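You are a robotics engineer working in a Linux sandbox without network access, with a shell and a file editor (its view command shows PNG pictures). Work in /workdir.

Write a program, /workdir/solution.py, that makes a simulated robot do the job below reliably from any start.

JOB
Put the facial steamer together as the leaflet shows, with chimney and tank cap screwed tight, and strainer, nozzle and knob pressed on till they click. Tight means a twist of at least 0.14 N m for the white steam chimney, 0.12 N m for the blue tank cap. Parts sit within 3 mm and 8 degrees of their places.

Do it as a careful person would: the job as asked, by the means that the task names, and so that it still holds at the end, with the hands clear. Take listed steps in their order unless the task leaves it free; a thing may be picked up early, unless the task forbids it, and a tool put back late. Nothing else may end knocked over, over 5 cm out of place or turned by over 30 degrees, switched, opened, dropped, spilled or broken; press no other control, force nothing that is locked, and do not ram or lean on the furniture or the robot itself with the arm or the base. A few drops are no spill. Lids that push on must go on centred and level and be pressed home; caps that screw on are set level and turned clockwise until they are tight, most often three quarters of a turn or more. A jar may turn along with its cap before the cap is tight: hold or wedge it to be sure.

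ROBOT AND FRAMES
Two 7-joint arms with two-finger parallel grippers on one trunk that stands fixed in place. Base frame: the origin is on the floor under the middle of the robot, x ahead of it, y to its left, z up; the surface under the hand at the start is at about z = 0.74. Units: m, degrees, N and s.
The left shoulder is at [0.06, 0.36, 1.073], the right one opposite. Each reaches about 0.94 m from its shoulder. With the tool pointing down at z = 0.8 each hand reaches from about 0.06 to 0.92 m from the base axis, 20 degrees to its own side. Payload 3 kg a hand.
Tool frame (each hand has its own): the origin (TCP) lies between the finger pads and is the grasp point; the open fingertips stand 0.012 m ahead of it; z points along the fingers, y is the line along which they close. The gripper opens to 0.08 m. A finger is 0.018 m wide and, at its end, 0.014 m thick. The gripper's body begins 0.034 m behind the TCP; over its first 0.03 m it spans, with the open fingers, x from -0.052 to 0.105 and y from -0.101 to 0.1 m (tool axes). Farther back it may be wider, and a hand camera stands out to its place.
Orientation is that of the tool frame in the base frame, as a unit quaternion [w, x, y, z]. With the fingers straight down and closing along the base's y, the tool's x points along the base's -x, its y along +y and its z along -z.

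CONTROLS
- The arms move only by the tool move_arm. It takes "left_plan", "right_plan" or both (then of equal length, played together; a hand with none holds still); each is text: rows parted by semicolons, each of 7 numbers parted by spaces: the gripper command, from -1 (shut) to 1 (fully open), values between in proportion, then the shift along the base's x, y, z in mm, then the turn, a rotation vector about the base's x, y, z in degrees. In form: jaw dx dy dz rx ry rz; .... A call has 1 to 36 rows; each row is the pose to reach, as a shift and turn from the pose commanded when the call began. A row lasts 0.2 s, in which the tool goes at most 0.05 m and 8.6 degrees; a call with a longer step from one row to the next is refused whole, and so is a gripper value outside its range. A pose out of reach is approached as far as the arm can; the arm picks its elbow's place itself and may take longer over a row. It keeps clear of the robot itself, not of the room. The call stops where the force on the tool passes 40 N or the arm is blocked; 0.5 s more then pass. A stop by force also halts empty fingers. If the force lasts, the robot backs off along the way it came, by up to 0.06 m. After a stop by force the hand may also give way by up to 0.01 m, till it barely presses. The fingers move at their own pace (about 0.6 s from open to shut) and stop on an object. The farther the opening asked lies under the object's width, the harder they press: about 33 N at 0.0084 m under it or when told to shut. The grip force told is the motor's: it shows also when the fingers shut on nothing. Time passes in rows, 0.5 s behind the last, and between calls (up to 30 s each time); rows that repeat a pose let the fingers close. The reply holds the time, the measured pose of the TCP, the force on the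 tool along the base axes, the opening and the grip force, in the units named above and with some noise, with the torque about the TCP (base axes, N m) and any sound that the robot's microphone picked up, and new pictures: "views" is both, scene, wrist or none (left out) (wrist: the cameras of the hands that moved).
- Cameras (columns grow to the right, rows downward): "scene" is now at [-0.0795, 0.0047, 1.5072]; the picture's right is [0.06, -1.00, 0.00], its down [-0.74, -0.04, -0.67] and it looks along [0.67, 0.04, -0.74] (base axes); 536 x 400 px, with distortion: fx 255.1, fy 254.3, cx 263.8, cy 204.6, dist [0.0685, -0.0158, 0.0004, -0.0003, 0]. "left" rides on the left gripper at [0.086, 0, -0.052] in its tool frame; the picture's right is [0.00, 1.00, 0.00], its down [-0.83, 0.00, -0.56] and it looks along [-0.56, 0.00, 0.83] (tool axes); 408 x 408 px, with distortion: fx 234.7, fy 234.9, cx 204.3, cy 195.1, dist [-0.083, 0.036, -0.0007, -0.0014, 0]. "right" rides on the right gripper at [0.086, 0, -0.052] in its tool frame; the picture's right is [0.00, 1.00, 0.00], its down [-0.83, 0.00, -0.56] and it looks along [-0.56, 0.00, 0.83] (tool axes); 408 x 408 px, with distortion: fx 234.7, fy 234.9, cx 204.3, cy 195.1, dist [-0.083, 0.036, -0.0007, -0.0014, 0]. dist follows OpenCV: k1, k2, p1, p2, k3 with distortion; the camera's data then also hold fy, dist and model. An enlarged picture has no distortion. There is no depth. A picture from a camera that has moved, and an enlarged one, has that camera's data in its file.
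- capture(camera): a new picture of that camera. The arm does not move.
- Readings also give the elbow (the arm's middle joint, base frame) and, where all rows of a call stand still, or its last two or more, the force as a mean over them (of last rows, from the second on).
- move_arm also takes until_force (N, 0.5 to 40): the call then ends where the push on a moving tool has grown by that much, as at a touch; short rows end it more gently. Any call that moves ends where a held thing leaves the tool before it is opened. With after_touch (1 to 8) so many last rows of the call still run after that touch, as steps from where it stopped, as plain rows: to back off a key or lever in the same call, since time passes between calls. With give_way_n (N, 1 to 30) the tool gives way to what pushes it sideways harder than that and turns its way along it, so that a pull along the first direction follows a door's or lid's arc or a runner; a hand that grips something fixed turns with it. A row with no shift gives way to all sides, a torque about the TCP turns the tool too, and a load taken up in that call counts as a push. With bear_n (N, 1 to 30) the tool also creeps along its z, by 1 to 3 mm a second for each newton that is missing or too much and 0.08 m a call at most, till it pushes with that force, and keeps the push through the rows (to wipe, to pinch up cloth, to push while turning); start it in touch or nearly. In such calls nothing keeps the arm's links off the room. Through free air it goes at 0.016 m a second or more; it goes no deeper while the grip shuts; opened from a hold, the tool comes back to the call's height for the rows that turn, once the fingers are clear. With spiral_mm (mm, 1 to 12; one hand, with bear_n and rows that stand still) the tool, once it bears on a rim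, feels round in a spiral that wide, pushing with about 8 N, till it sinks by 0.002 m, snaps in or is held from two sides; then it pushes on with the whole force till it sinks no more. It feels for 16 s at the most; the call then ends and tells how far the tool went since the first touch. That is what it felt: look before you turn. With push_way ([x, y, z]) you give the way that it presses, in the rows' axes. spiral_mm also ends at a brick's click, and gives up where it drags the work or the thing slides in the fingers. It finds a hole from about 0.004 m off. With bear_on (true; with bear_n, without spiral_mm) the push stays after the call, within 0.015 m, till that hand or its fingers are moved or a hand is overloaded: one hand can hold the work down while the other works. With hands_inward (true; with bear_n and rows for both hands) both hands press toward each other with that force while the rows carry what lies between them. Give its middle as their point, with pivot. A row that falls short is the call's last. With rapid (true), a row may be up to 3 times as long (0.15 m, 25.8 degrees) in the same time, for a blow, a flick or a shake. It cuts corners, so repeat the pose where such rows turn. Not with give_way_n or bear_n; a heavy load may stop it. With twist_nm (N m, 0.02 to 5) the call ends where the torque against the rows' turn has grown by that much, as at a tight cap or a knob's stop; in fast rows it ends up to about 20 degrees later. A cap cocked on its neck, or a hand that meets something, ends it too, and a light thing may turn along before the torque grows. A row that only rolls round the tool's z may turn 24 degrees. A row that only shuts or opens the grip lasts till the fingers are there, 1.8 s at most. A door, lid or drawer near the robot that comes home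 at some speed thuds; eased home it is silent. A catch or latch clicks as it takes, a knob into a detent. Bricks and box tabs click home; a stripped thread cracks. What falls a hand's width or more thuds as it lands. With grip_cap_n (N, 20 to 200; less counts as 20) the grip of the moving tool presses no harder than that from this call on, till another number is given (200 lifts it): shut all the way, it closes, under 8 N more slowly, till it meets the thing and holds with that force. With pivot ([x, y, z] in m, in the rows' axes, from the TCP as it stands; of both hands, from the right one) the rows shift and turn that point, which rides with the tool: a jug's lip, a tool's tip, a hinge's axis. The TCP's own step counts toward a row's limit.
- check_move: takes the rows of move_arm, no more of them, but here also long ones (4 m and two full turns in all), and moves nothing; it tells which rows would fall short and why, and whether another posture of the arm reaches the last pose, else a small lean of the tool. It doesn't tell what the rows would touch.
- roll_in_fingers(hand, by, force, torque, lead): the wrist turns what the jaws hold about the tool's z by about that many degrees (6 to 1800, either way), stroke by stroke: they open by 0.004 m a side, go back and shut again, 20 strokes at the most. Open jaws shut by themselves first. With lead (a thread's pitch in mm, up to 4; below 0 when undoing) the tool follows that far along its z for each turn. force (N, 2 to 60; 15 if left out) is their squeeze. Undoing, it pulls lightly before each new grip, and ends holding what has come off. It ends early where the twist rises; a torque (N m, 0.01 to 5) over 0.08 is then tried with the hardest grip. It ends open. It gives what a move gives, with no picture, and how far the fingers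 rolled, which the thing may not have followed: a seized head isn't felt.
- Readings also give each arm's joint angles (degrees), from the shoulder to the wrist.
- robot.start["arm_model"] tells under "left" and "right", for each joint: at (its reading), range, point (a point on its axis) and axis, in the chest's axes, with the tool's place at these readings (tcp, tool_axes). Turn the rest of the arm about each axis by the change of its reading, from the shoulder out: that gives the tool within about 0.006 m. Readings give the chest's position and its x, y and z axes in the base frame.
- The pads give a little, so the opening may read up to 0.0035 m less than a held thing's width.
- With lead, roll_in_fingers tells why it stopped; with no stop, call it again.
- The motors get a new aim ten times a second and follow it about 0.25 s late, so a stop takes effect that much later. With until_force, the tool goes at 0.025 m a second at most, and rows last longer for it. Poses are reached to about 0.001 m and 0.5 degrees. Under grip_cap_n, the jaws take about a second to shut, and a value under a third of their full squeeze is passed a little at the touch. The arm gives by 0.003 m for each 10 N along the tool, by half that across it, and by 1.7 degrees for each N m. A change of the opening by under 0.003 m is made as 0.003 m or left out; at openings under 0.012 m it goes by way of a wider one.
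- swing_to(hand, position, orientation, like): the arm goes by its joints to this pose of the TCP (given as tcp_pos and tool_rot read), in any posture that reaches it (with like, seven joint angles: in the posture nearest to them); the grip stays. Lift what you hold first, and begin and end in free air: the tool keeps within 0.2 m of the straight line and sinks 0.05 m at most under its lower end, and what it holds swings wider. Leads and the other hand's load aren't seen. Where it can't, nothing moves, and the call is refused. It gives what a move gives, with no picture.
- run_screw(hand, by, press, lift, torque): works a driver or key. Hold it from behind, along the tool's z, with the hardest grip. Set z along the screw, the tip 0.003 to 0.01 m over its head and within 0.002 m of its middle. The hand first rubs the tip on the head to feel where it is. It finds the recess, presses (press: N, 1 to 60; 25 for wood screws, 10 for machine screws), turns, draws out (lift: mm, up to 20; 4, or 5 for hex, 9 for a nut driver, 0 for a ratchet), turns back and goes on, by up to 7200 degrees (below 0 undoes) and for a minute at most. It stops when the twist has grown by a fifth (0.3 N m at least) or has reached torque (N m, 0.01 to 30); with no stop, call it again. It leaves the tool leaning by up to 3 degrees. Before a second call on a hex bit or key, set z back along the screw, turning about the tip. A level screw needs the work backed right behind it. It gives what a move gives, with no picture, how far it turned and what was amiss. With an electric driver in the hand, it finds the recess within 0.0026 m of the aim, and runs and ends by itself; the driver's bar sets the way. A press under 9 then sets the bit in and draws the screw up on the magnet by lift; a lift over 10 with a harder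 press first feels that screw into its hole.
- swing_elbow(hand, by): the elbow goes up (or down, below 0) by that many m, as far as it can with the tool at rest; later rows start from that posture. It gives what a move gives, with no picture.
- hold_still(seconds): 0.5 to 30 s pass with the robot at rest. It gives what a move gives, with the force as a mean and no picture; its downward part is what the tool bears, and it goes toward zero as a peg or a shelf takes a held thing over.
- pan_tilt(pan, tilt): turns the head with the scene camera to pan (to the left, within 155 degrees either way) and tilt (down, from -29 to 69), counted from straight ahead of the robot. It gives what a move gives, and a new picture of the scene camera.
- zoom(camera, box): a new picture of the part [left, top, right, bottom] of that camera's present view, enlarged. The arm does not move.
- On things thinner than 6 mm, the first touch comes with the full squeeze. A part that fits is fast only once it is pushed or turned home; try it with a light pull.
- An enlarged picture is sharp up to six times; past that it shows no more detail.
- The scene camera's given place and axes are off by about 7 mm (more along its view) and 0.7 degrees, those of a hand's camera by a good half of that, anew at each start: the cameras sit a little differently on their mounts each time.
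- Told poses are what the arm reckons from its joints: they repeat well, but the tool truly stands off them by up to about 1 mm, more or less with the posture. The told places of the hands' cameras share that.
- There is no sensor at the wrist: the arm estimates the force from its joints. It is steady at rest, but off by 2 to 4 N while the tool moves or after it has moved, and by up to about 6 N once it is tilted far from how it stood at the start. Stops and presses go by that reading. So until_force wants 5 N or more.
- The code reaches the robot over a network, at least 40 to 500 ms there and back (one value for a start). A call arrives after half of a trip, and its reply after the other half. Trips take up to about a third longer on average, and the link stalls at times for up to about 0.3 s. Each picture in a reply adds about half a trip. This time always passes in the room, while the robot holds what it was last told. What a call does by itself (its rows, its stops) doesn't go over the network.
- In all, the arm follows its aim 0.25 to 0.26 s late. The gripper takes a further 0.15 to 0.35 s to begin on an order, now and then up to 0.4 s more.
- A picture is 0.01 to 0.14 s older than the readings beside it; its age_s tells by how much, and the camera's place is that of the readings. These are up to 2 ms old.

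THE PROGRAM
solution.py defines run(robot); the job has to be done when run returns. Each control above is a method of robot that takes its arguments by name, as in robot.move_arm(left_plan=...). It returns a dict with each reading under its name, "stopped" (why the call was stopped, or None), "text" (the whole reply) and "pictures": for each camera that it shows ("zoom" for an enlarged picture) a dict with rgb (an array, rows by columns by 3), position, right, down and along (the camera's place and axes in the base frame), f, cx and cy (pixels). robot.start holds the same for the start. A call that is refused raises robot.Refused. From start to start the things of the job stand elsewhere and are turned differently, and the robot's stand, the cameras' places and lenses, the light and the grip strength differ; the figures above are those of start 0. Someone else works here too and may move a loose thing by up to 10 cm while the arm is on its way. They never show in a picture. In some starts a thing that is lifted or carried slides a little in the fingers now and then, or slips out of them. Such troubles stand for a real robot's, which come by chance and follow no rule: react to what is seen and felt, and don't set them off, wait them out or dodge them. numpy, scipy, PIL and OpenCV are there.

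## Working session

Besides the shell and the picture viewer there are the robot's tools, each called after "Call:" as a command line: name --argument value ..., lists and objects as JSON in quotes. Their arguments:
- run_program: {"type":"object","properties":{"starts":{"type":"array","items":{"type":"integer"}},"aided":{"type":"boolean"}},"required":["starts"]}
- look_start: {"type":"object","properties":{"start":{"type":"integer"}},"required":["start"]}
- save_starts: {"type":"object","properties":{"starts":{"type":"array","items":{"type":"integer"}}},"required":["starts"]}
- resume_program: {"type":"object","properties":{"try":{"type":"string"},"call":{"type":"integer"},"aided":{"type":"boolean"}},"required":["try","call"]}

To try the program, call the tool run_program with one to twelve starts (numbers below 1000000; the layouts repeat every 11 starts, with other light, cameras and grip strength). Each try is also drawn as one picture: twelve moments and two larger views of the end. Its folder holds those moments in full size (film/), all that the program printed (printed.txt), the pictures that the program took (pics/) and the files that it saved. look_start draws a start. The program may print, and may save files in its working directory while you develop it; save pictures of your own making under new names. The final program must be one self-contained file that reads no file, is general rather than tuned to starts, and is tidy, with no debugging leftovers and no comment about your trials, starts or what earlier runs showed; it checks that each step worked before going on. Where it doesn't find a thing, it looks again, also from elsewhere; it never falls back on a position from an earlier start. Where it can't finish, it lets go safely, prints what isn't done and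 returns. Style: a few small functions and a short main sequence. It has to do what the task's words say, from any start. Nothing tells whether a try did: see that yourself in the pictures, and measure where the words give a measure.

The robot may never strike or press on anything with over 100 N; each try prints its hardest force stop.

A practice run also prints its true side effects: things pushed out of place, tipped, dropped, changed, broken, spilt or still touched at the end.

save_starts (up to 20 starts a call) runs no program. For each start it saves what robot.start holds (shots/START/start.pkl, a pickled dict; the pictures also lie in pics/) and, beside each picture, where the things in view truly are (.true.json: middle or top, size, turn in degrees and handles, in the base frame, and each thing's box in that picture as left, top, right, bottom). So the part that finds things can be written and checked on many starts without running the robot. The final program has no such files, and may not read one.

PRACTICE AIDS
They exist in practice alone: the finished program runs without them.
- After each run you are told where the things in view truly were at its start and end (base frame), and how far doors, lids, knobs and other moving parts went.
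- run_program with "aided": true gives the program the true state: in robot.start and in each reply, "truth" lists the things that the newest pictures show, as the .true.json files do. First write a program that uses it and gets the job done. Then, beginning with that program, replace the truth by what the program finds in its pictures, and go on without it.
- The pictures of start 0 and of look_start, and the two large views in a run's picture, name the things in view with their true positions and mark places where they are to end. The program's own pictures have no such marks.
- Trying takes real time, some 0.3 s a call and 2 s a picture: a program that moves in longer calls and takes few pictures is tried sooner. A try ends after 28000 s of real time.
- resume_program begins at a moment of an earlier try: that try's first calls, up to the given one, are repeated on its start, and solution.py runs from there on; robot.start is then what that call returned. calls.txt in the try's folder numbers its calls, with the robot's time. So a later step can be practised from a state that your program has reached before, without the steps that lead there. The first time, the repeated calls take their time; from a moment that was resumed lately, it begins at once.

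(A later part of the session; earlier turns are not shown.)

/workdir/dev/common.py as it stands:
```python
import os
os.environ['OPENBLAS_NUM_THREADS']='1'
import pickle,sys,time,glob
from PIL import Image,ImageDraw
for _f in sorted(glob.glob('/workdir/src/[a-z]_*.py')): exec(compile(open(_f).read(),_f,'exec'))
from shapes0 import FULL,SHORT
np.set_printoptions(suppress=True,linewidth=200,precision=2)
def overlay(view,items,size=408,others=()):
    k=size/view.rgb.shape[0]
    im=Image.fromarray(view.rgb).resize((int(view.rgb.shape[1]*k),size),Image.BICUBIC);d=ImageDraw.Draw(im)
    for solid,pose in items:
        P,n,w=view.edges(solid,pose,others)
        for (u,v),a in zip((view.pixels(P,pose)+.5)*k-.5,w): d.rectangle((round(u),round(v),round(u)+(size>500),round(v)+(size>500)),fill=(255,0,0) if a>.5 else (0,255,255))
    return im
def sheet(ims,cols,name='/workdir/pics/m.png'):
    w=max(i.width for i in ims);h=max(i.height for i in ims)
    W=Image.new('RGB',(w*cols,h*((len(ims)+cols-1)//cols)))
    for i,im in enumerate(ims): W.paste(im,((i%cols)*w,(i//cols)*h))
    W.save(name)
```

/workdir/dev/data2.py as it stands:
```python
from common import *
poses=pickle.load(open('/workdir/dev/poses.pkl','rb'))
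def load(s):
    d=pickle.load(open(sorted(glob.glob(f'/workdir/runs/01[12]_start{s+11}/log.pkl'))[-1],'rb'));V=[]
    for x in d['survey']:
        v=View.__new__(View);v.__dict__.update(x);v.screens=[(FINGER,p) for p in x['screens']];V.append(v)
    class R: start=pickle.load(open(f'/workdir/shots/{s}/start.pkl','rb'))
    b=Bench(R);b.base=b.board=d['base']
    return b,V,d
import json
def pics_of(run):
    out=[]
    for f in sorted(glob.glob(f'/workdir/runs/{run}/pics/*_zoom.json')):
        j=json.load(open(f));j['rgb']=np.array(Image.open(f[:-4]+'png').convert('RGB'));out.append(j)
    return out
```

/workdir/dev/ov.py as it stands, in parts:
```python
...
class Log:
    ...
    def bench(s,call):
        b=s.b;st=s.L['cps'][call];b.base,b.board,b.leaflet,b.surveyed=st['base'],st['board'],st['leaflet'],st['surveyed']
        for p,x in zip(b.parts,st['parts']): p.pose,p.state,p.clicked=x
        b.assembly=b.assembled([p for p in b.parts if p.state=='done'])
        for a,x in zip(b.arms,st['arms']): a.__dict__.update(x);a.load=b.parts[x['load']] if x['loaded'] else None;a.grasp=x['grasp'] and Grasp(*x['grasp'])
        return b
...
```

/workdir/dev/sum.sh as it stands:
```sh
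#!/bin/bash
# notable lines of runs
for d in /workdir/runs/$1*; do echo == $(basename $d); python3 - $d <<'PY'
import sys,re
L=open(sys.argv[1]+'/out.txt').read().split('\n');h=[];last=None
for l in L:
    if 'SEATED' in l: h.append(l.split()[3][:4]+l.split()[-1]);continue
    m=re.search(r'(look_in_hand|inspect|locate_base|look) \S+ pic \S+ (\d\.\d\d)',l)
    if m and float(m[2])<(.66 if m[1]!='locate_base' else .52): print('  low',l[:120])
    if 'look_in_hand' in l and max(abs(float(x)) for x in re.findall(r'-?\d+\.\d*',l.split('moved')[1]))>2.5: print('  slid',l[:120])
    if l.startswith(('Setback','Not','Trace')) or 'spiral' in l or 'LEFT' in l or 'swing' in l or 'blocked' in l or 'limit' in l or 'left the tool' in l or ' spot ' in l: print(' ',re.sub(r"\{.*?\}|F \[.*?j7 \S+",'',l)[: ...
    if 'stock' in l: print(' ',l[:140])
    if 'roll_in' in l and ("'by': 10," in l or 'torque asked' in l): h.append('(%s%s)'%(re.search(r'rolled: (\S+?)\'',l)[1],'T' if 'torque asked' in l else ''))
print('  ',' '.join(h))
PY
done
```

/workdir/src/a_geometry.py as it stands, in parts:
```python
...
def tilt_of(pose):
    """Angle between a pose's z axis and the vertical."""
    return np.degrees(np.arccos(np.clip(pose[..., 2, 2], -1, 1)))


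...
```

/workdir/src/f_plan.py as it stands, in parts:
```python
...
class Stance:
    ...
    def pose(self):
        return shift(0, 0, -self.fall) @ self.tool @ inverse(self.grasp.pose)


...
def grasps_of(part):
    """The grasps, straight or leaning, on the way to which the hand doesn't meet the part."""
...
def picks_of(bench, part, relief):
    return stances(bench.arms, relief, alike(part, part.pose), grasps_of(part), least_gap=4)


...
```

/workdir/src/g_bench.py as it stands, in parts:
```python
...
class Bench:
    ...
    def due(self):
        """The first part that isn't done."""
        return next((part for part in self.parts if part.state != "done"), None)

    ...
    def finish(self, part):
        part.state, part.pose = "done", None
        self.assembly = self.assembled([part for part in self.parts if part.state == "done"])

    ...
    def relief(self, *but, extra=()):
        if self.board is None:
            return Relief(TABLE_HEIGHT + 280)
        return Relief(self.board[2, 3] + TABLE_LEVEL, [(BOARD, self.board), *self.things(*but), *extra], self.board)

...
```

Call:
run_program --starts '[31,32,33,34,35,36]'

```text
start 31: the program ran to its end; ended at 972 s after 369 calls; force stops 0; side effects: none; picture: runs/016_start31/film.png
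truly, at the start (base frame, m): steel boiler cup middle [0.53, 0.309, 0.77], turned -169.0 degrees; blue scale filter middle [0.648, 0.43, 0.779], turned -70.0 degrees; orange seal ring middle [0.546, 0.493, 0.752], turned -91.0 degrees; gold aroma basket middle [0.672, 0.36, 0.761], turned -113.0 degrees; red aroma stone middle [0.705, 0.572, 0.757], turned -111.0 degrees; flared face hood middle [0.817, 0.502, 0.789], turned 61.0 degrees; blue water tank middle [0.65, -0.245, 0.79], turned 46.0 degrees; yellow measuring cup middle [0.565, -0.159, 0.768], turned 121.0 degrees; rose oil vial middle [0.664, 0.0, 0.776], turned 36.0 degrees; white steam chimney middle [0.755, 0.334, 0.775], turned 104.0 degrees; pink steam nozzle middle [0.816, 0.167, 0.766], turned -94.0 degrees; grey tank strainer middle [0.796, 0.078, 0.761], turned 51.0 degrees; blue tank cap middle [0.795, -0.145, 0.761], turned -15.0 degrees; black steam knob middle [0.812, -0.236, 0.755], turned 171.0 degrees; steamer base middle [0.687, 0.16, 0.776], turned -90.0 degrees; steamer board middle [0.697, 0.16, 0.761], turned -90.0 degrees
truly, at the end (base frame, m): steel boiler cup middle [0.703, 0.207, 0.792], turned -172.0 degrees; blue scale filter middle [0.702, 0.207, 0.803], turned -82.0 degrees; orange seal ring middle [0.703, 0.207, 0.809], turned -153.0 degrees; gold aroma basket middle [0.704, 0.206, 0.884], turned -114.0 degrees; red aroma stone middle [0.705, 0.207, 0.891], turned -172.0 degrees; flared face hood middle [0.704, 0.207, 0.93], turned 15.0 degrees; blue water tank middle [0.708, 0.101, 0.817], turned 87.0 degrees; yellow measuring cup middle [0.644, 0.152, 0.801], turned 151.0 degrees; rose oil vial middle [0.646, 0.236, 0.807], turned -22.0 degrees; white steam chimney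 middle [0.704, 0.206, 0.841], turned 95.0 degrees; pink steam nozzle middle [0.704, 0.206, 0.897], turned -65.0 degrees; grey tank strainer middle [0.708, 0.101, 0.853], turned -139.0 degrees; blue tank cap middle [0.708, 0.101, 0.862], turned -151.0 degrees; black steam knob middle [0.638, 0.095, 0.802], turned -100.0 degrees
Setback: no grasp reaches the grey tank strainer
The steamer is assembled.
369  972s END cpu 234 pics 105

start 32: the program ran to its end; ended at 1073 s after 416 calls; force stops 0; side effects: none; picture: runs/016_start32/film.png
truly, at the start (base frame, m): steel boiler cup middle [0.59, 0.223, 0.772], turned 115.0 degrees; blue scale filter middle [0.409, 0.078, 0.771], turned -125.0 degrees; orange seal ring middle [0.598, 0.458, 0.744], turned 49.0 degrees; gold aroma basket middle [0.462, 0.296, 0.756], turned 108.0 degrees; red aroma stone middle [0.668, 0.284, 0.765], turned -153.0 degrees; flared face hood middle [0.88, 0.341, 0.779], turned -154.0 degrees; blue water tank middle [0.779, -0.249, 0.792], turned -20.0 degrees; yellow measuring cup middle [0.476, -0.168, 0.764], turned -176.0 degrees; rose oil vial middle [0.623, -0.26, 0.776], turned 105.0 degrees; white steam chimney middle [0.747, 0.2, 0.795], turned -90.0 degrees; pink steam nozzle middle [0.58, 0.361, 0.766], turned -162.0 degrees; grey tank strainer middle [0.895, -0.291, 0.753], turned 13.0 degrees; blue tank cap middle [0.876, -0.394, 0.753], turned -142.0 degrees; black steam knob middle [0.564, -0.215, 0.756], turned -167.0 degrees; steamer base middle [0.637, 0.01, 0.776], turned -90.0 degrees; steamer board middle [0.647, 0.01, 0.761], turned -90.0 degrees
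truly, at the end (base frame, m): steel boiler cup middle [0.647, 0.064, 0.792], turned 75.0 degrees; blue scale filter middle [0.647, 0.064, 0.803], turned -60.0 degrees; orange seal ring middle [0.647, 0.065, 0.809], turned 22.0 degrees; gold aroma basket middle [0.647, 0.065, 0.884], turned -169.0 degrees; red aroma stone middle [0.648, 0.065, 0.891], turned -153.0 degrees; flared face hood middle [0.647, 0.064, 0.93], turned -156.0 degrees; blue water tank middle [0.664, -0.039, 0.817], turned 3.0 degrees; yellow measuring cup middle [0.594, 0.002, 0.801], turned 20.0 degrees; rose oil vial middle [0.586, 0.087, 0.807], turned 151.0 degrees; white steam chimney middle [0.647, 0.065, 0.841], turned 78.0 degrees; pink steam nozzle middle [0.647, 0.065, 0.897], turned -162.0 degrees; grey tank strainer middle [0.664, -0.039, 0.853], turned 117.0 degrees; blue tank cap middle [0.664, -0.039, 0.862], turned 7.0 degrees; black steam knob middle [0.596, -0.053, 0.802], turned -152.0 degrees
Setback: the steel boiler cup is not where it was
Setback: no grasp reaches the orange seal ring
The steamer is assembled.
416 1073s END cpu 288 pics 125

start 33: the program ran to its end; ended at 842 s after 317 calls; force stops 0; side effects: none; picture: runs/016_start33/film.png
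truly, at the start (base frame, m): steel boiler cup middle [0.403, 0.334, 0.764], turned 167.0 degrees; blue scale filter middle [0.52, 0.454, 0.771], turned -17.0 degrees; orange seal ring middle [0.519, 0.029, 0.752], turned -22.0 degrees; gold aroma basket middle [0.471, 0.16, 0.756], turned -103.0 degrees; red aroma stone middle [0.506, 0.262, 0.765], turned 18.0 degrees; flared face hood middle [0.784, 0.331, 0.789], turned -170.0 degrees; blue water tank middle [0.751, -0.131, 0.792], turned 0.0 degrees; yellow measuring cup middle [0.635, -0.396, 0.764], turned 11.0 degrees; rose oil vial middle [0.624, -0.135, 0.776], turned -61.0 degrees; white steam chimney middle [0.747, 0.2, 0.795], turned -90.0 degrees; pink steam nozzle middle [0.569, 0.272, 0.766], turned -157.0 degrees; grey tank strainer middle [0.512, -0.316, 0.761], turned 157.0 degrees; blue tank cap middle [0.595, -0.266, 0.761], turned -115.0 degrees; black steam knob middle [0.485, -0.133, 0.754], turned 170.0 degrees; steamer base middle [0.637, 0.01, 0.776], turned -90.0 degrees; steamer board middle [0.647, 0.01, 0.761], turned -90.0 degrees
truly, at the end (base frame, m): blue scale filter middle [0.655, 0.055, 0.803], turned -19.0 degrees; orange seal ring middle [0.655, 0.056, 0.809], turned -8.0 degrees; gold aroma basket middle [0.655, 0.056, 0.884], turned 63.0 degrees; red aroma stone middle [0.654, 0.056, 0.891], turned -28.0 degrees; flared face hood middle [0.655, 0.056, 0.93], turned 147.0 degrees; blue water tank middle [0.663, -0.048, 0.817], turned 88.0 degrees; yellow measuring cup middle [0.597, -0.001, 0.801], turned 69.0 degrees; rose oil vial middle [0.596, 0.083, 0.807], turned -62.0 degrees; white steam chimney middle [0.655, 0.057, 0.841], turned 106.0 degrees; pink steam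 nozzle middle [0.655, 0.057, 0.897], turned 158.0 degrees; blue tank cap middle [0.663, -0.048, 0.862], turned 108.0 degrees; black steam knob middle [0.594, -0.057, 0.802], turned 16.0 degrees
The steamer is assembled.
317  842s END cpu 194 pics 87

start 34: the program ran to its end; ended at 893 s after 336 calls; force stops 0; side effects: none; picture: runs/016_start34/film.png
truly, at the start (base frame, m): steel boiler cup middle [0.6, 0.248, 0.772], turned -163.0 degrees; blue scale filter middle [0.561, 0.422, 0.774], turned -132.0 degrees; orange seal ring middle [0.483, 0.35, 0.75], turned 66.0 degrees; gold aroma basket middle [0.76, 0.054, 0.761], turned 120.0 degrees; red aroma stone middle [0.47, 0.16, 0.75], turned -85.0 degrees; flared face hood middle [0.718, 0.288, 0.789], turned -70.0 degrees; blue water tank middle [0.517, 0.04, 0.792], turned -148.0 degrees; yellow measuring cup middle [0.708, -0.453, 0.76], turned 71.0 degrees; rose oil vial middle [0.504, -0.245, 0.776], turned -46.0 degrees; white steam chimney middle [0.732, 0.163, 0.775], turned -135.0 degrees; pink steam nozzle middle [0.507, 0.253, 0.766], turned 29.0 degrees; grey tank strainer middle [0.628, -0.373, 0.76], turned -102.0 degrees; blue tank cap middle [0.52, -0.094, 0.761], turned -5.0 degrees; black steam knob middle [0.51, -0.365, 0.756], turned 151.0 degrees; steamer base middle [0.637, 0.01, 0.776], turned -90.0 degrees; steamer board middle [0.647, 0.01, 0.761], turned -90.0 degrees
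truly, at the end (base frame, m): steel boiler cup middle [0.652, 0.058, 0.792], turned 166.0 degrees; blue scale filter middle [0.652, 0.059, 0.803], turned 139.0 degrees; orange seal ring middle [0.652, 0.058, 0.809], turned 37.0 degrees; gold aroma basket middle [0.653, 0.057, 0.884], turned 89.0 degrees; red aroma stone middle [0.653, 0.058, 0.891], turned -79.0 degrees; flared face hood middle [0.653, 0.057, 0.93], turned -115.0 degrees; blue water tank middle [0.661, -0.047, 0.817], turned 180.0 degrees; yellow measuring cup middle [0.595, -0.001, 0.801], turned 71.0 degrees; rose oil vial middle [0.593, 0.085, 0.807], turned -77.0 degrees; white steam chimney middle [0.652, 0.057, 0.841], turned -116.0 degrees; pink steam nozzle middle [0.652, 0.057, 0.897], turned 43.0 degrees; blue tank cap middle [0.661, -0.047, 0.862], turned -176.0 degrees; black steam knob middle [0.592, -0.057, 0.802], turned 75.0 degrees
The steamer is assembled.
336  893s END cpu 256 pics 93

start 35: the program ran to its end; ended at 1221 s after 469 calls; force stops 0; side effects: none; picture: runs/016_start35/film.png
truly, at the start (base frame, m): steel boiler cup middle [0.591, 0.323, 0.772], turned -17.0 degrees; blue scale filter middle [0.502, 0.499, 0.771], turned -95.0 degrees; orange seal ring middle [0.589, 0.494, 0.744], turned 115.0 degrees; gold aroma basket middle [0.354, 0.301, 0.753], turned 20.0 degrees; red aroma stone middle [0.713, 0.495, 0.757], turned -49.0 degrees; flared face hood middle [0.885, 0.426, 0.778], turned 151.0 degrees; blue water tank middle [0.504, -0.063, 0.792], turned 17.0 degrees; yellow measuring cup middle [0.778, -0.152, 0.768], turned -81.0 degrees; rose oil vial middle [0.539, -0.295, 0.776], turned -55.0 degrees; white steam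 chimney middle [0.488, 0.045, 0.77], turned 27.0 degrees; pink steam nozzle middle [0.419, 0.146, 0.758], turned 30.0 degrees; grey tank strainer middle [0.734, -0.32, 0.76], turned -110.0 degrees; blue tank cap middle [0.595, -0.097, 0.761], turned -41.0 degrees; black steam knob middle [0.742, 0.015, 0.756], turned 76.0 degrees; steamer base middle [0.637, 0.06, 0.776], turned -90.0 degrees; steamer board middle [0.647, 0.06, 0.761], turned -90.0 degrees
truly, at the end (base frame, m): steel boiler cup middle [0.654, 0.107, 0.792], turned -62.0 degrees; blue scale filter middle [0.653, 0.106, 0.803], turned -127.0 degrees; orange seal ring middle [0.654, 0.107, 0.809], turned 101.0 degrees; gold aroma basket middle [0.654, 0.107, 0.884], turned 85.0 degrees; red aroma stone middle [0.654, 0.108, 0.891], turned -93.0 degrees; flared face hood middle [0.885, 0.426, 0.778], turned 151.0 degrees; blue water tank middle [0.504, -0.063, 0.792], turned 17.0 degrees; yellow measuring cup middle [0.778, -0.152, 0.768], turned -81.0 degrees; rose oil vial middle [0.539, -0.295, 0.776], turned -56.0 degrees; white steam chimney middle [0.653, 0.107, 0.841], turned -88.0 degrees; pink steam nozzle middle [0.417, -0.14, 0.758], turned 71.0 degrees; grey tank strainer middle [0.731, -0.319, 0.76], turned -172.0 degrees; blue tank cap middle [0.595, -0.097, 0.761], turned -41.0 degrees; black steam knob middle [0.353, -0.153, 0.748], turned 101.0 degrees
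Setback: it slipped out of the fingers
Setback: the left arm was stopped on its way
Setback: the fingers didn't close on the pink steam nozzle as they should
Setback: no grasp reaches the pink steam nozzle
Setback: no grasp reaches the pink steam nozzle
Setback: no grasp reaches the pink steam nozzle
Setback: no grasp reaches the pink steam nozzle
Not done: pink steam nozzle, blue water tank, grey tank strainer, blue tank cap, black steam knob, yellow measuring cup, rose oil vial, flared face hood
469 1221s END cpu 396 pics 171

start 36: the program ran to its end; ended at 805 s after 318 calls; force stops 0; side effects: none; picture: runs/016_start36/film.png
truly, at the start (base frame, m): steel boiler cup middle [0.749, 0.014, 0.772], turned -4.0 degrees; blue scale filter middle [0.499, 0.124, 0.779], turned 96.0 degrees; orange seal ring middle [0.515, 0.241, 0.752], turned -13.0 degrees; gold aroma basket middle [0.595, 0.274, 0.761], turned -113.0 degrees; red aroma stone middle [0.74, 0.175, 0.765], turned -159.0 degrees; flared face hood middle [0.707, 0.324, 0.789], turned -145.0 degrees; blue water tank middle [0.678, -0.463, 0.784], turned -162.0 degrees; yellow measuring cup middle [0.658, -0.357, 0.768], turned -139.0 degrees; rose oil vial middle [0.781, -0.105, 0.776], turned -100.0 degrees; white steam chimney middle [0.867, 0.249, 0.767], turned 33.0 degrees; pink steam nozzle middle [0.644, 0.14, 0.766], turned 139.0 degrees; grey tank strainer middle [0.777, -0.414, 0.761], turned 56.0 degrees; blue tank cap middle [0.482, -0.238, 0.759], turned -59.0 degrees; black steam knob middle [0.445, 0.011, 0.748], turned -59.0 degrees; steamer base middle [0.637, -0.04, 0.776], turned -90.0 degrees; steamer board middle [0.647, -0.04, 0.761], turned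 -90.0 degrees
truly, at the end (base frame, m): steel boiler cup middle [0.653, 0.006, 0.792], turned 12.0 degrees; blue scale filter middle [0.653, 0.005, 0.803], turned 52.0 degrees; orange seal ring middle [0.653, 0.006, 0.809], turned 18.0 degrees; gold aroma basket middle [0.654, 0.006, 0.884], turned -158.0 degrees; red aroma stone middle [0.654, 0.006, 0.891], turned 171.0 degrees; flared face hood middle [0.654, 0.006, 0.93], turned 171.0 degrees; blue water tank middle [0.663, -0.099, 0.817], turned -89.0 degrees; yellow measuring cup middle [0.595, -0.052, 0.801], turned -169.0 degrees; rose oil vial middle [0.595, 0.034, 0.807], turned -145.0 degrees; white steam chimney middle [0.654, 0.007, 0.841], turned -116.0 degrees; pink steam nozzle middle [0.654, 0.007, 0.897], turned 124.0 degrees; blue tank cap middle [0.663, -0.099, 0.862], turned 35.0 degrees; black steam knob middle [0.593, -0.108, 0.802], turned -149.0 degrees
The steamer is assembled.
318  805s END cpu 176 pics 86
```

```bash
cd /workdir; dev/sum.sh 016; sed -n '/SEATED stone/,$p' runs/016_start35/out.txt | cut -c1-190 | head -70
```

```text
== 016_start31
   49  116s    stock [687.  160.2 792.8] t0 yaw -0.0 [] cpu 111
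  191  482s      width 42.9 LEFT
  Setback: no grasp reaches the grey tank strainer
  231  570s    stock [686.1 161.2 793.7] t0 yaw -2.2 [] cpu 184
  240  605s PUT strainer spot [500.   17.1 750.1] t84 l lean-84 z31 w27 tilt0 gap12 fall0 cost0.0 tool [499.9 -12.7 760.3]
  slid 255  643s      fit 392 look_in_hand strainer pic [79] 0.77 moved [-1.5 -2.8  0.1] [-1.2  0.7  0. ]
  313  850s       move_arm r  [637.9  94.5 809.2]  stopped in row 3 (right hand): it sank and bears again, or is held from two sides []
  slid 344  914s      fit 445 look_in_hand vial pic [99] 0.77 moved [ 0.6  0.1 -2.9] [0.  0.2 0. ]
   boil0.4 filt1.5 ring0.3 chim4.3 (42.0T) (10.0) (0.0T) chim0.5 bask1.2 ston-0.0 nozz0.0 tank-0.3 stra0.9 cap4.3 (63.0T) (1.0T) cap0.5 knob0.6 cup0.8 vial-0.0 hood0.2
== 016_start32
   49  119s    stock [637.7  10.9 793.8] t0 yaw -0.0 [] cpu 98
  low  53  131s      fit 235 look boiler pic 21 0.14 [583.4 227.7 797.2] t180 moved 90.0
  Setback: the steel boiler cup is not where it was
   93  220s    stock [637.3  11.  794. ] t0 yaw -0.0 [] cpu 128
  Setback: no grasp reaches the orange seal ring
  161  384s    stock [637.9  10.7 793.8] t0 yaw -0.2 [] cpu 206
  186  448s       move_arm l  [647.4  65.7 873.7]   []
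  279  715s PUT strainer spot [427.9 -12.1 751.1] t84 r lean-83 z33 w27 tilt1 gap12 fall0 cost0.0 tool [450.9  10.9 761.6]
  393 1023s PUT hood spot [367.  -15.  762.8] t68 l lean109 z9 w51 tilt43 gap12 fall0 cost0.7 tool [374.4 -15.9 769.2]
   boil0.3 filt1.2 ring-0.1 chim4.3 (42.0T) (0.0T) chim0.2 bask0.2 ston1.0 nozz1.1 tank0.8 stra0.1 cap4.1 (63.0T) (1.0T) cap0.3 knob1.6 cup-0.2 vial-0.5 hood-1.3
== 016_start33
   58  154s    stock [637.4   9.9 793.9] t0 yaw 0.1 [] cpu 123
  226  596s       move_arm r  [659.4 -44.2 872.7]   []
  slid 292  786s      fit 440 look_in_hand vial pic [81] 0.75 moved [ 2.9  1.4 -1. ] [-0.6  0.8  0. ]
   boil0.4 filt1.2 ring-1.0 chim4.5 (42.0T) (0.0T) chim-0.1 bask0.1 ston1.0 nozz0.2 tank0.3 stra1.2 cap4.4 (63.0T) (1.0T) cap-0.3 knob1.0 cup0.9 vial-0.1 hood-0.1
== 016_start34
  low  45   81s      fit 6 locate_base base0 pic [17] 0.51 moved [-4.6 -1.6  0.6] [ 1.   0.5 -0.5]
   64  184s    stock [635.5  10.4 793.6] t0 yaw 0.4 [] cpu 163
  low 116  310s      fit 353 look_in_hand chimney pic [40] 0.65 moved [-0.  -0.3 -1.9] [ 0.6 -0.1  0.3]
  116  310s PUT chimney spot [370.    6.9 775.1] t100 l lean-73 z16 w62 tilt27 gap12 fall0 cost0.3 tool [370.2  -9.8 780.3]
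  123  322s      width 57.5 LEFT
  low 205  548s      fit 409 look tank pic 61 0.62 [517.   41.3 747.7] t0 moved 2.4
  low 217  570s      fit 418 inspect tank pic [64] 0.65 moved [-0.1  0.2  0.2] [-0.2 -0.2  0.1]
   boil0.7 filt1.9 ring-0.7 chim3.0 (41.0T) (0.0T) chim-0.3 bask0.5 ston0.5 nozz0.4 tank0.2 stra1.1 cap3.9 (63.0T) (0.0T) cap0.3 knob1.2 cup0.8 vial0.2 hood-0.4
== 016_start35
   69  213s    stock [638.4  59.7 794.7] t0 yaw -0.4 [('knob', 'hemmed')] cpu 136
   78  240s PUT knob spot [ 370.  -135.   741.7] t0 l lean1 z17 w28 tilt1 gap12 fall0 cost0.0 tool [ 369.1 -135.   758.8]
  104  295s       move_arm l  [624.  322.1 849.7]  stopped in row 7 (left hand): the held thing left the tool []
  Setback: it slipped out of the fingers
  145  393s    stock [638.4  60.  794.6] t0 yaw -0.5 [] cpu 187
  243  659s       move_arm l  [651.1 106.2 940.8]  stopped in row 14 (left hand): the held thing left the tool []
  Setback: the left arm was stopped on its way
  282  762s    stock [639.1  60.  794.1] t0 yaw -0.3 [] cpu 251
  Setback: the fingers didn't close on the pink steam nozzle as they should
  329  877s    stock [638.7  60.2 794.6] t0 yaw -0.6 [] cpu 288
  Setback: no grasp reaches the pink steam nozzle
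  374  986s    stock [639.   60.2 794.4] t0 yaw -0.5 [] cpu 323
  Setback: no grasp reaches the pink steam nozzle
  419 1098s    stock [638.9  60.2 794.4] t0 yaw -0.4 [] cpu 359
  Setback: no grasp reaches the pink steam nozzle
  464 1206s    stock [639.   60.1 794.3] t0 yaw -0.5 [] cpu 395
  Setback: no grasp reaches the pink steam nozzle
  Not done: pink steam nozzle, blue water tank, grey tank strainer, blue tank cap, black steam knob, yellow measuring cup, rose oil vial, flared face hood
   boil1.2 filt1.7 ring-0.5 chim3.8 (41.0T) (0.0T) chim-0.1 bask0.4 ston1.5
== 016_start36
   45   84s    stock [636.5 -39.6 792.9] t0 yaw -0.2 [] cpu 96
   96  224s PUT chimney spot [401.9 131.9 774.5] t100 l lean108 z12 w62 tilt17 gap12 fall0 cost0.1 tool [412.3 139.5 779.1]
   boil0.8 filt0.9 ring0.2 chim4.2 (42.0T) (0.0T) chim0.3 bask1.1 ston1.1 nozz1.2 tank0.9 stra1.2 cap4.4 (63.0T) (0.0T) cap0.8 knob1.5 cup0.4 vial1.1 hood-0.2
235  639s SEATED stone height 1.5
235  639s PICK nozzle [421.3 146.7 741.2] t0 l lean-0 z28 w44 tilt0 gap12 fall0 cost0.6 cpu 212
237  646s      fit 532 look nozzle pic 76 0.84 [417.4 146.4 739.7] t0 moved 4.1
239  649s      fit 536 look nozzle pic 77 0.85 [418.  146.4 740.2] t0 moved 0.7
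242  656s      width 41.9 held
243  659s       move_arm l {} [651.1 106.2 940.8] F [1.3, -0.3, -0.8] T 0.19 w 15.8 j7 -106.7 stopped in row 14 (left hand): the held thing left the tool []
Setback: the left arm was stopped on its way
243  659s BEARINGS
277  722s      fit 537 locate_base base6 pic [92] 0.68 moved [4.1 0.7 0.6] [ 0.1 -0.3 -0.3]
277  722s    found nozzle 15  [ 408. -109.  766.] t99 0.25 | [ 410. -109.  765.] t9 0.09 
277  722s    found strainer 15  [ 730. -317.  761.] t84 0.17 | [ 350. -152.  759.] t0 0.10 
277  722s    found knob 15  [ 353. -151.  751.] t6 0.28 | [ 353. -151.  749.] t175 0.17 
277  722s    found strainer 15  [ 730. -317.  761.] t84 0.17 | [ 731. -315.  760.] t106 0.10 
282  762s    found strainer 2  [ 731. -317.  761.] t84 0.30 | [ 730. -316.  759.] t100 0.12 
282  762s    stock [639.1  60.  794.1] t0 yaw -0.3 [] cpu 251
282  762s PICK nozzle [395.4 -96.  768.5] t99 r lean-180 z18 w36 tilt9 gap12 fall0 cost0.5 cpu 255
284  775s      fit 643 look nozzle pic 95 0.76 [394.  -96.6 767.2] t99 moved 2.0
286  778s      fit 647 look nozzle pic 96 0.73 [394.  -97.  767.4] t99 moved 0.4
Setback: the fingers didn't close on the pink steam nozzle as they should
288  782s BEARINGS
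324  841s      fit 648 locate_base base6 pic [111] 0.67 moved [-0.5  0.1  0.5] [ 0.1 -0.2 -0.2]
324  841s    found nozzle 15  [ 417. -139.  760.] t180 0.27 | [ 419. -137.  768.] t25 0.08 
324  841s    found strainer 15  [ 729. -316.  762.] t84 0.17 | [ 731. -316.  760.] t104 0.10 
324  841s    found strainer 15  [ 729. -316.  762.] t84 0.17 | [ 731. -316.  760.] t104 0.10 
329  877s    found strainer 2  [ 731. -317.  761.] t84 0.29 | [ 731. -316.  758.] t100 0.14 
329  877s    stock [638.7  60.2 794.6] t0 yaw -0.6 [] cpu 288
Setback: no grasp reaches the pink steam nozzle
329  877s BEARINGS
365  941s      fit 737 locate_base base6 pic [128] 0.66 moved [ 0.1  0.  -0.2] [ 0.  -0.3  0.1]
365  941s    found strainer 15  [ 728. -316.  761.] t84 0.16 | [ 731. -315.  760.] t107 0.09 
365  941s    found nozzle 15  [ 417. -139.  760.] t180 0.23 | [ 419. -137.  766.] t26 0.08 
370  970s    found nozzle 2  [ 416. -139.  759.] t180 0.42 | [ 419. -143.  760.] t0 0.17 
370  970s    found strainer 15  [ 728. -316.  761.] t84 0.16 | [ 731. -315.  760.] t107 0.09 
374  986s    found strainer 2  [ 730. -317.  761.] t84 0.34 | [ 730. -317.  761.] t84 0.20 
374  986s    stock [639.   60.2 794.4] t0 yaw -0.5 [] cpu 323
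Setback: no grasp reaches the pink steam nozzle
374  986s BEARINGS
410 1051s      fit 836 locate_base base6 pic [147] 0.67 moved [-0.3 -0.1  0. ] [ 0.1 -0.3  0.1]
410 1051s    found strainer 15  [ 730. -317.  761.] t84 0.19 | [ 731. -316.  761.] t102 0.11 
410 1051s    found nozzle 15  [ 417. -139.  760.] t180 0.21 | [ 416. -138.  762.] t15 0.14 
415 1080s    found nozzle 2  [ 416. -139.  759.] t180 0.41 | [ 417. -140.  766.] t18 0.20 
415 1080s    found strainer 15  [ 730. -317.  761.] t84 0.19 | [ 731. -316.  761.] t102 0.11 
419 1098s    found strainer 2  [ 732. -317.  761.] t84 0.28 | [ 731. -316.  758.] t103 0.12 
419 1098s    stock [638.9  60.2 794.4] t0 yaw -0.4 [] cpu 359
Setback: no grasp reaches the pink steam nozzle
419 1098s BEARINGS
455 1162s      fit 935 locate_base base6 pic [166] 0.67 moved [-0.1 -0.2 -0.1] [ 0.1 -0.3 -0.1]
455 1162s    found strainer 15  [ 731. -317.  761.] t84 0.17 | [ 731. -315.  760.] t107 0.09 
455 1162s    found nozzle 15  [ 417. -139.  760.] t180 0.23 | [ 417. -138.  766.] t20 0.07 
460 1191s    found nozzle 2  [ 416. -139.  759.] t180 0.41 | [ 417. -138.  768.] t32 0.19 
460 1191s    found strainer 15  [ 731. -317.  761.] t84 0.17 | [ 731. -315.  760.] t107 0.09 
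464 1206s    found strainer 2  [ 730. -317.  761.] t84 0.35 | [ 724. -324.  767.] t0 0.10 
464 1206s    stock [639.   60.1 794.3] t0 yaw -0.5 [] cpu 395
Setback: no grasp reaches the pink steam nozzle
Not done: pink steam nozzle, blue water tank, grey tank strainer, blue tank cap, black steam knob, yellow measuring cup, rose oil vial, flared face hood
469 1221s END cpu 396 pics 171
```

View /workdir/runs/016_start35/film.png

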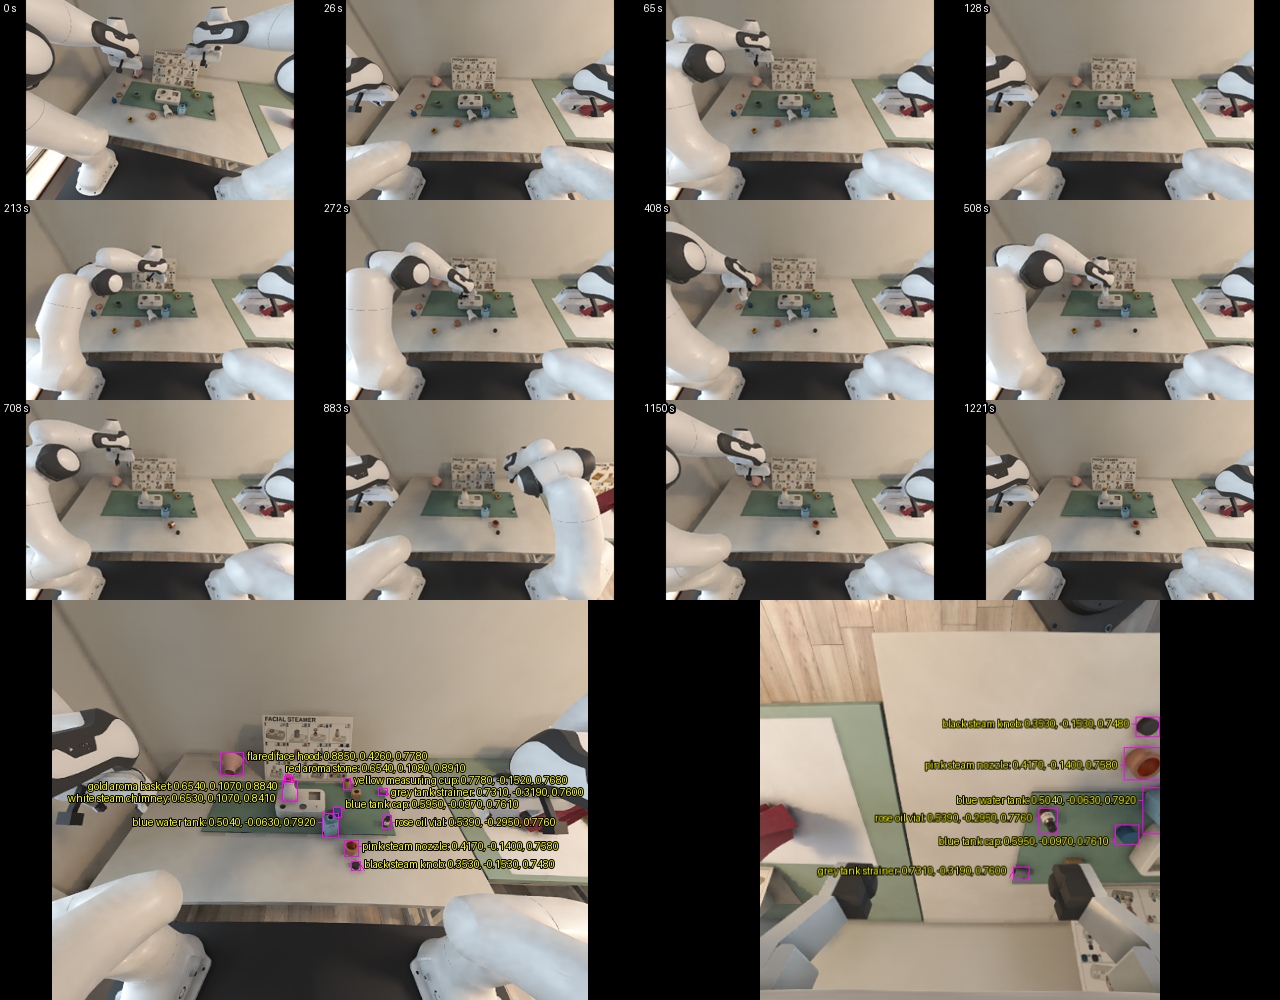

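```bash
cd /workdir && grep -n -B7 -A14 "no grasp" runs/016_start31/out.txt | cut -c1-170;  grep -n -B3 -A18 "no grasp" runs/016_start32/out.txt | cut -c1-170; grep "ring " runs/016_start32/out.txt | head -4; cat dev/tp.py
```

```text
121-183  452s       move_arm r {'until_force': 8} [710.7 101.5 839.6] F [-0.8, 2.2, 1.9] T -0.32 w 49.8 j7 -57.2 stopped in row 13 (right hand): TOUCH []
122-187  456s      fit 320 locate_base base7 pic [55] 0.84 moved [0.  0.1 0.3] [-0.1  0.3 -0. ]
123-187  456s      fit 321 inspect tank pic [55] 0.67 moved [ 0.1  1.  -0.3] [-0.2 -0.3  0.7]
124-187  456s SEATED tank height -0.3
125-187  456s PICK strainer [789.7  93.1 759.4] t84 l lean-84 z30 w27 tilt0 gap12 fall0 cost4.6 cpu 156
126-190  480s      fit 325 look strainer pic 56 0.84 [791.2  92.  759.1] t84 moved 1.9
127-191  482s      width 42.9 LEFT
128:Setback: no grasp reaches the grey tank strainer
129-191  482s BEARINGS
130-227  548s      fit 326 locate_base base8 pic [71] 0.67 moved [1.2 1.9 0.7] [-0.1  0.4 -0.2]
131-227  548s    found strainer 15  [796.  78. 760.] t84 0.18 | [602. 568. 756.] t84 0.05 
132-231  570s    found strainer 2  [796.  78. 762.] t84 0.25 | [795.  79. 766.] t41 0.19 
133-231  570s    stock [686.1 161.2 793.7] t0 yaw -2.2 [] cpu 184
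134-231  570s PICK strainer [789.9  93.6 760. ] t84 l lean-84 z30 w27 tilt0 gap12 fall0 cost6.9 cpu 191
135-233  584s      fit 378 look strainer pic 74 0.84 [791.   92.1 759.1] t84 moved 2.1
136-235  588s      fit 382 look strainer pic 75 0.82 [790.7  92.4 759.6] t84 moved 0.7
137-238  594s      width 25.5 held
138-240  605s      fit 383 look_in_hand strainer pic [76] 0.81 moved [ 0.1  0.4 -0.2] [-0.3 -0.  -0.1]
139-240  605s PUT strainer spot [500.   17.1 750.1] t84 l lean-84 z31 w27 tilt0 gap12 fall0 cost0.0 tool [499.9 -12.7 760.3]
140-241  607s       move_arm l {'until_force': 8} [500.  -12.5 761.1] F [0.8, -0.5, 2.3] T -0.17 w 25.5 j7 -36.6 stopped in row 7 (left hand): TOUCH []
141-244  611s PICK strainer [500.   17.1 750.1] t84 r lean-48 z37 w27 tilt36 gap12 fall0 cost1.3 cpu 200
142-247  624s      fit 387 look strainer pic 77 0.81 [500.4  18.  749.5] t84 moved 1.1
52-121  277s      fit 335 locate_base base1 pic [46] 0.86 moved [ 0.1 -0.   0.1] [ 0.  -0.1  0. ]
53-121  277s      fit 336 inspect filter pic [46] 0.82 moved [-0.4 -0.8  1.2] [-0.3  0.   0. ]
54-121  277s SEATED filter height 1.2
55:Setback: no grasp reaches the orange seal ring
56-121  277s BEARINGS
57-157  346s      fit 337 locate_base base2 pic [61] 0.60 moved [1.4 1.4 0.5] [0.3 0.1 0.2]
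58-157  346s    found ring 15  [598. 455. 744.] t0 0.37 | [598. 455. 744.] t180 0.30 
59-161  384s    found ring 2  [597. 457. 745.] t0 0.46 | [597. 457. 745.] t180 0.38 
60-161  384s    stock [637.9  10.7 793.8] t0 yaw -0.2 [] cpu 206
61-161  384s PICK ring [597.5 457.4 741. ] t0 l lean-0 z14 w5 tilt0 gap12 fall0 cost0.1 cpu 206
62-163  390s      fit 405 look ring pic 64 0.93 [597.2 457.8 740.8] t0 moved 0.6
63-165  393s      fit 407 look ring pic 65 0.89 [597.1 458.3 740.9] t0 moved 0.5
64-168  398s      width 4.6 held
65-170  402s      fit 408 look_in_hand ring pic [66] 0.85 moved [0.3 0.4 0.2] [-0.4  0.1 -0. ]
66-170  402s      fit 409 locate_base base2 pic [66] 0.80 moved [-2.3 -0.5  0.4] [-0.2  0.2 -0.3]
67-170  402s PUT ring seat [652.   57.2 806. ] t0 l lean0 z14 w5 tilt0 gap-2 fall11 cost6.6 tool [676.2  56.6 830.6]
68-175  409s      fit 410 locate_base base2 pic [67] 0.76 moved [-0.2 -0.3 -0. ] [-0.2 -0.6  0.2]
69-175  409s      fit 411 inspect ring pic [67] 0.84 moved [-0.4 -0.1 -0.1] [0.2 2.3 0. ]
70-175  409s SEATED ring height -0.1
71-175  409s PICK chimney [746.  198.6 750.3] t0 l lean-0 z76 w42 tilt0 gap12 fall0 cost0.1 cpu 210
72-177  415s      fit 415 look chimney pic 68 0.84 [746.2 199.7 748.4] t0 moved 2.2
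73-179  419s      fit 419 look chimney pic 69 0.87 [746.4 199.8 748.5] t0 moved 0.2
 45   82s    found ring 15  [598. 456. 744.] t0 0.39 | [598. 456. 744.] t180 0.32 
157  346s    found ring 15  [598. 455. 744.] t0 0.37 | [598. 455. 744.] t180 0.30 
161  384s    found ring 2  [597. 457. 745.] t0 0.46 | [597. 457. 745.] t180 0.38 
161  384s PICK ring [597.5 457.4 741. ] t0 l lean-0 z14 w5 tilt0 gap12 fall0 cost0.1 cpu 206
from common import *
poses=pickle.load(open('poses.pkl','rb'));cal=pickle.load(open('cal.pkl','rb'))
LEAF=[(182,32,-1.8),(197,36,-1.2),(188,-20,.2),(193,-10,-.8),(177,0,0),(192,0,1),(185,-18,-2.8),(177,0,0),(177,1,0),(195,20,0),(194,14,-1.1)]
class R: pass
def bench_of(s):
    r=R();r.start=pickle.load(open(f'/workdir/shots/{s}/start.pkl','rb'))
    b=Bench(r);b.base=b.board=cal[s]['baseleft']@shift(0,0,0);b.leaflet=b.base@shift(*LEAF[s][:2],-53)@turn(z=LEAF[s][2])@turn(y=-60)
    for a in b.arms: a.joints=a.chain.postures(a.home[None])[0][0]
    g=b.ground()
    for p in b.parts:
        p.pose=poses[s][p.name]
        if s==6 and 'basket' in p.name: p.pose=g.rest(p.solid,np.eye(4),p.middle[None])[0]
    return b
def lean(g): return np.degrees(np.arctan2(-g.pose[0,2],-g.pose[2,2]))
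def desc(st): return 't%d g%d c%.1f'%(round(180-tilt_of(st.tool)),st.gap,st.cost)
def simulate(b,verbose=False):
    row=[]
    for p in b.parts:
        if p.state!='done' and hemmed_in(b,p): p.state='hemmed'
    row.append('hemmed '+' '.join(SHORT[p.name] for p in b.parts if p.state=='hemmed'));fails=0;n=0
    while due:=b.due():
        choice=None;n+=1
        for p in [p for p in b.parts if p.state=='hemmed']+[due]:
            if choice:=next_pick(b,p): break
        if not choice or n>6: row.append('NONE '+SHORT[due.name]);b.finish(due);fails+=1;n=0;continue
        p,a=choice;p.state='loose';arm=a.arm
        _,c,seated=best_route(b,p,{(arm,a.grasp):Stance(arm,a.grasp,arm.pose,0,0,0,arm.joints)},p is due)
        txt='%s %s l%d/%d %s>%s%s'%(SHORT[p.name],arm.side[0],round(lean(a.grasp)),a.grasp.pose[2,3],desc(a),desc(c),' f%.0f'%c.fall if seated else ' spot%s/%d'%(c.pose[:2,3].round(),tilt_of(c.pose)))
        if verbose or not seated or a.cost+c.cost>6: row.append(txt)
        p.pose=c.pose
        if seated:
            if p.fastening=='screw':
                w=widest_stroke(b,p,min(grasps_of(p),key=lambda g:g.cost))
                if verbose or w[3]<90: row.append('stroke %s %d'%(w[0].side,w[3]))
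            b.finish(p);n=0
    return row,fails
if __name__=='__main__':
  for s in map(int,sys.argv[1:]):
    b=bench_of(s);t0=time.time()
    if s==0: print({SHORT[p.name]:len(grasps_of(p)) for p in b.parts})
    row,_=simulate(b,s==0)
    print(s,'%.0fs'%(time.time()-t0),'\n    '.join(row),flush=True)
```

```bash
cd /workdir/dev && cat > t7.py <<'EOF'
from ov import *
G=Log('016_start32');b=G.bench(121);p=G.part['ring'];b.finish(G.part['filter']) if G.part['filter'].state!='done' else 0
print(b.due().name,p.pose.round(2),b.board.round(2),b.base[:3,3])
print([(g.pose[2,3].round(),round(g.cost,1)) for g in grasps_of(p)])
r=b.relief(p);print(picks_of(b,p,r).keys())
for k,f in enumerate(G.fits):
    if f['name']=='ring' and 50<f['n']<121: print(k,f['n'],f['share'].round(2),f['pose'][:3,3],tilt_of(f['pose']).round())
EOF
python3 t7.py
```

```text
orange seal ring [[ -1.    -0.01  -0.   598.29]
 [  0.01  -1.     0.   455.43]
 [ -0.     0.     1.   739.78]
 [  0.     0.     0.     1.  ]] [[  1.     0.     0.   637.65]
 [ -0.     1.     0.    10.89]
 [  0.     0.     1.   793.84]
 [  0.     0.     0.     1.  ]] [636.46   9.34 793.33]
[(np.float64(9.0), np.float64(1.6)), (np.float64(10.0), np.float64(1.4)), (np.float64(10.0), np.float64(1.2)), (np.float64(10.0), np.float64(0.0)), (np.float64(10.0), np.float64(1.2)), (np.float64(10.0), np.float64(1.4)), (np.float64(9.0), np.float64(1.6)), (np.float64(13.0), np.float64(2.2)), (np.float64(13.0), np.float64(2.0)), (np.float64(14.0), np.float64(1.8)), (np.float64(14.0), np.float64(0.6)), (np.float64(14.0), np.float64(1.8)), (np.float64(13.0), np.float64(2.0)), (np.float64(13.0), np.float64(2.2)), (np.float64(4.0), 3), (np.float64(4.0), 3), (np.float64(4.0), 3), (np.float64(4.0), 3)]
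dict_keys([])
257 89 0.75 [598.53 455.49 739.36] 1.0
258 89 0.75 [598.29 455.43 739.78] 0.0
```

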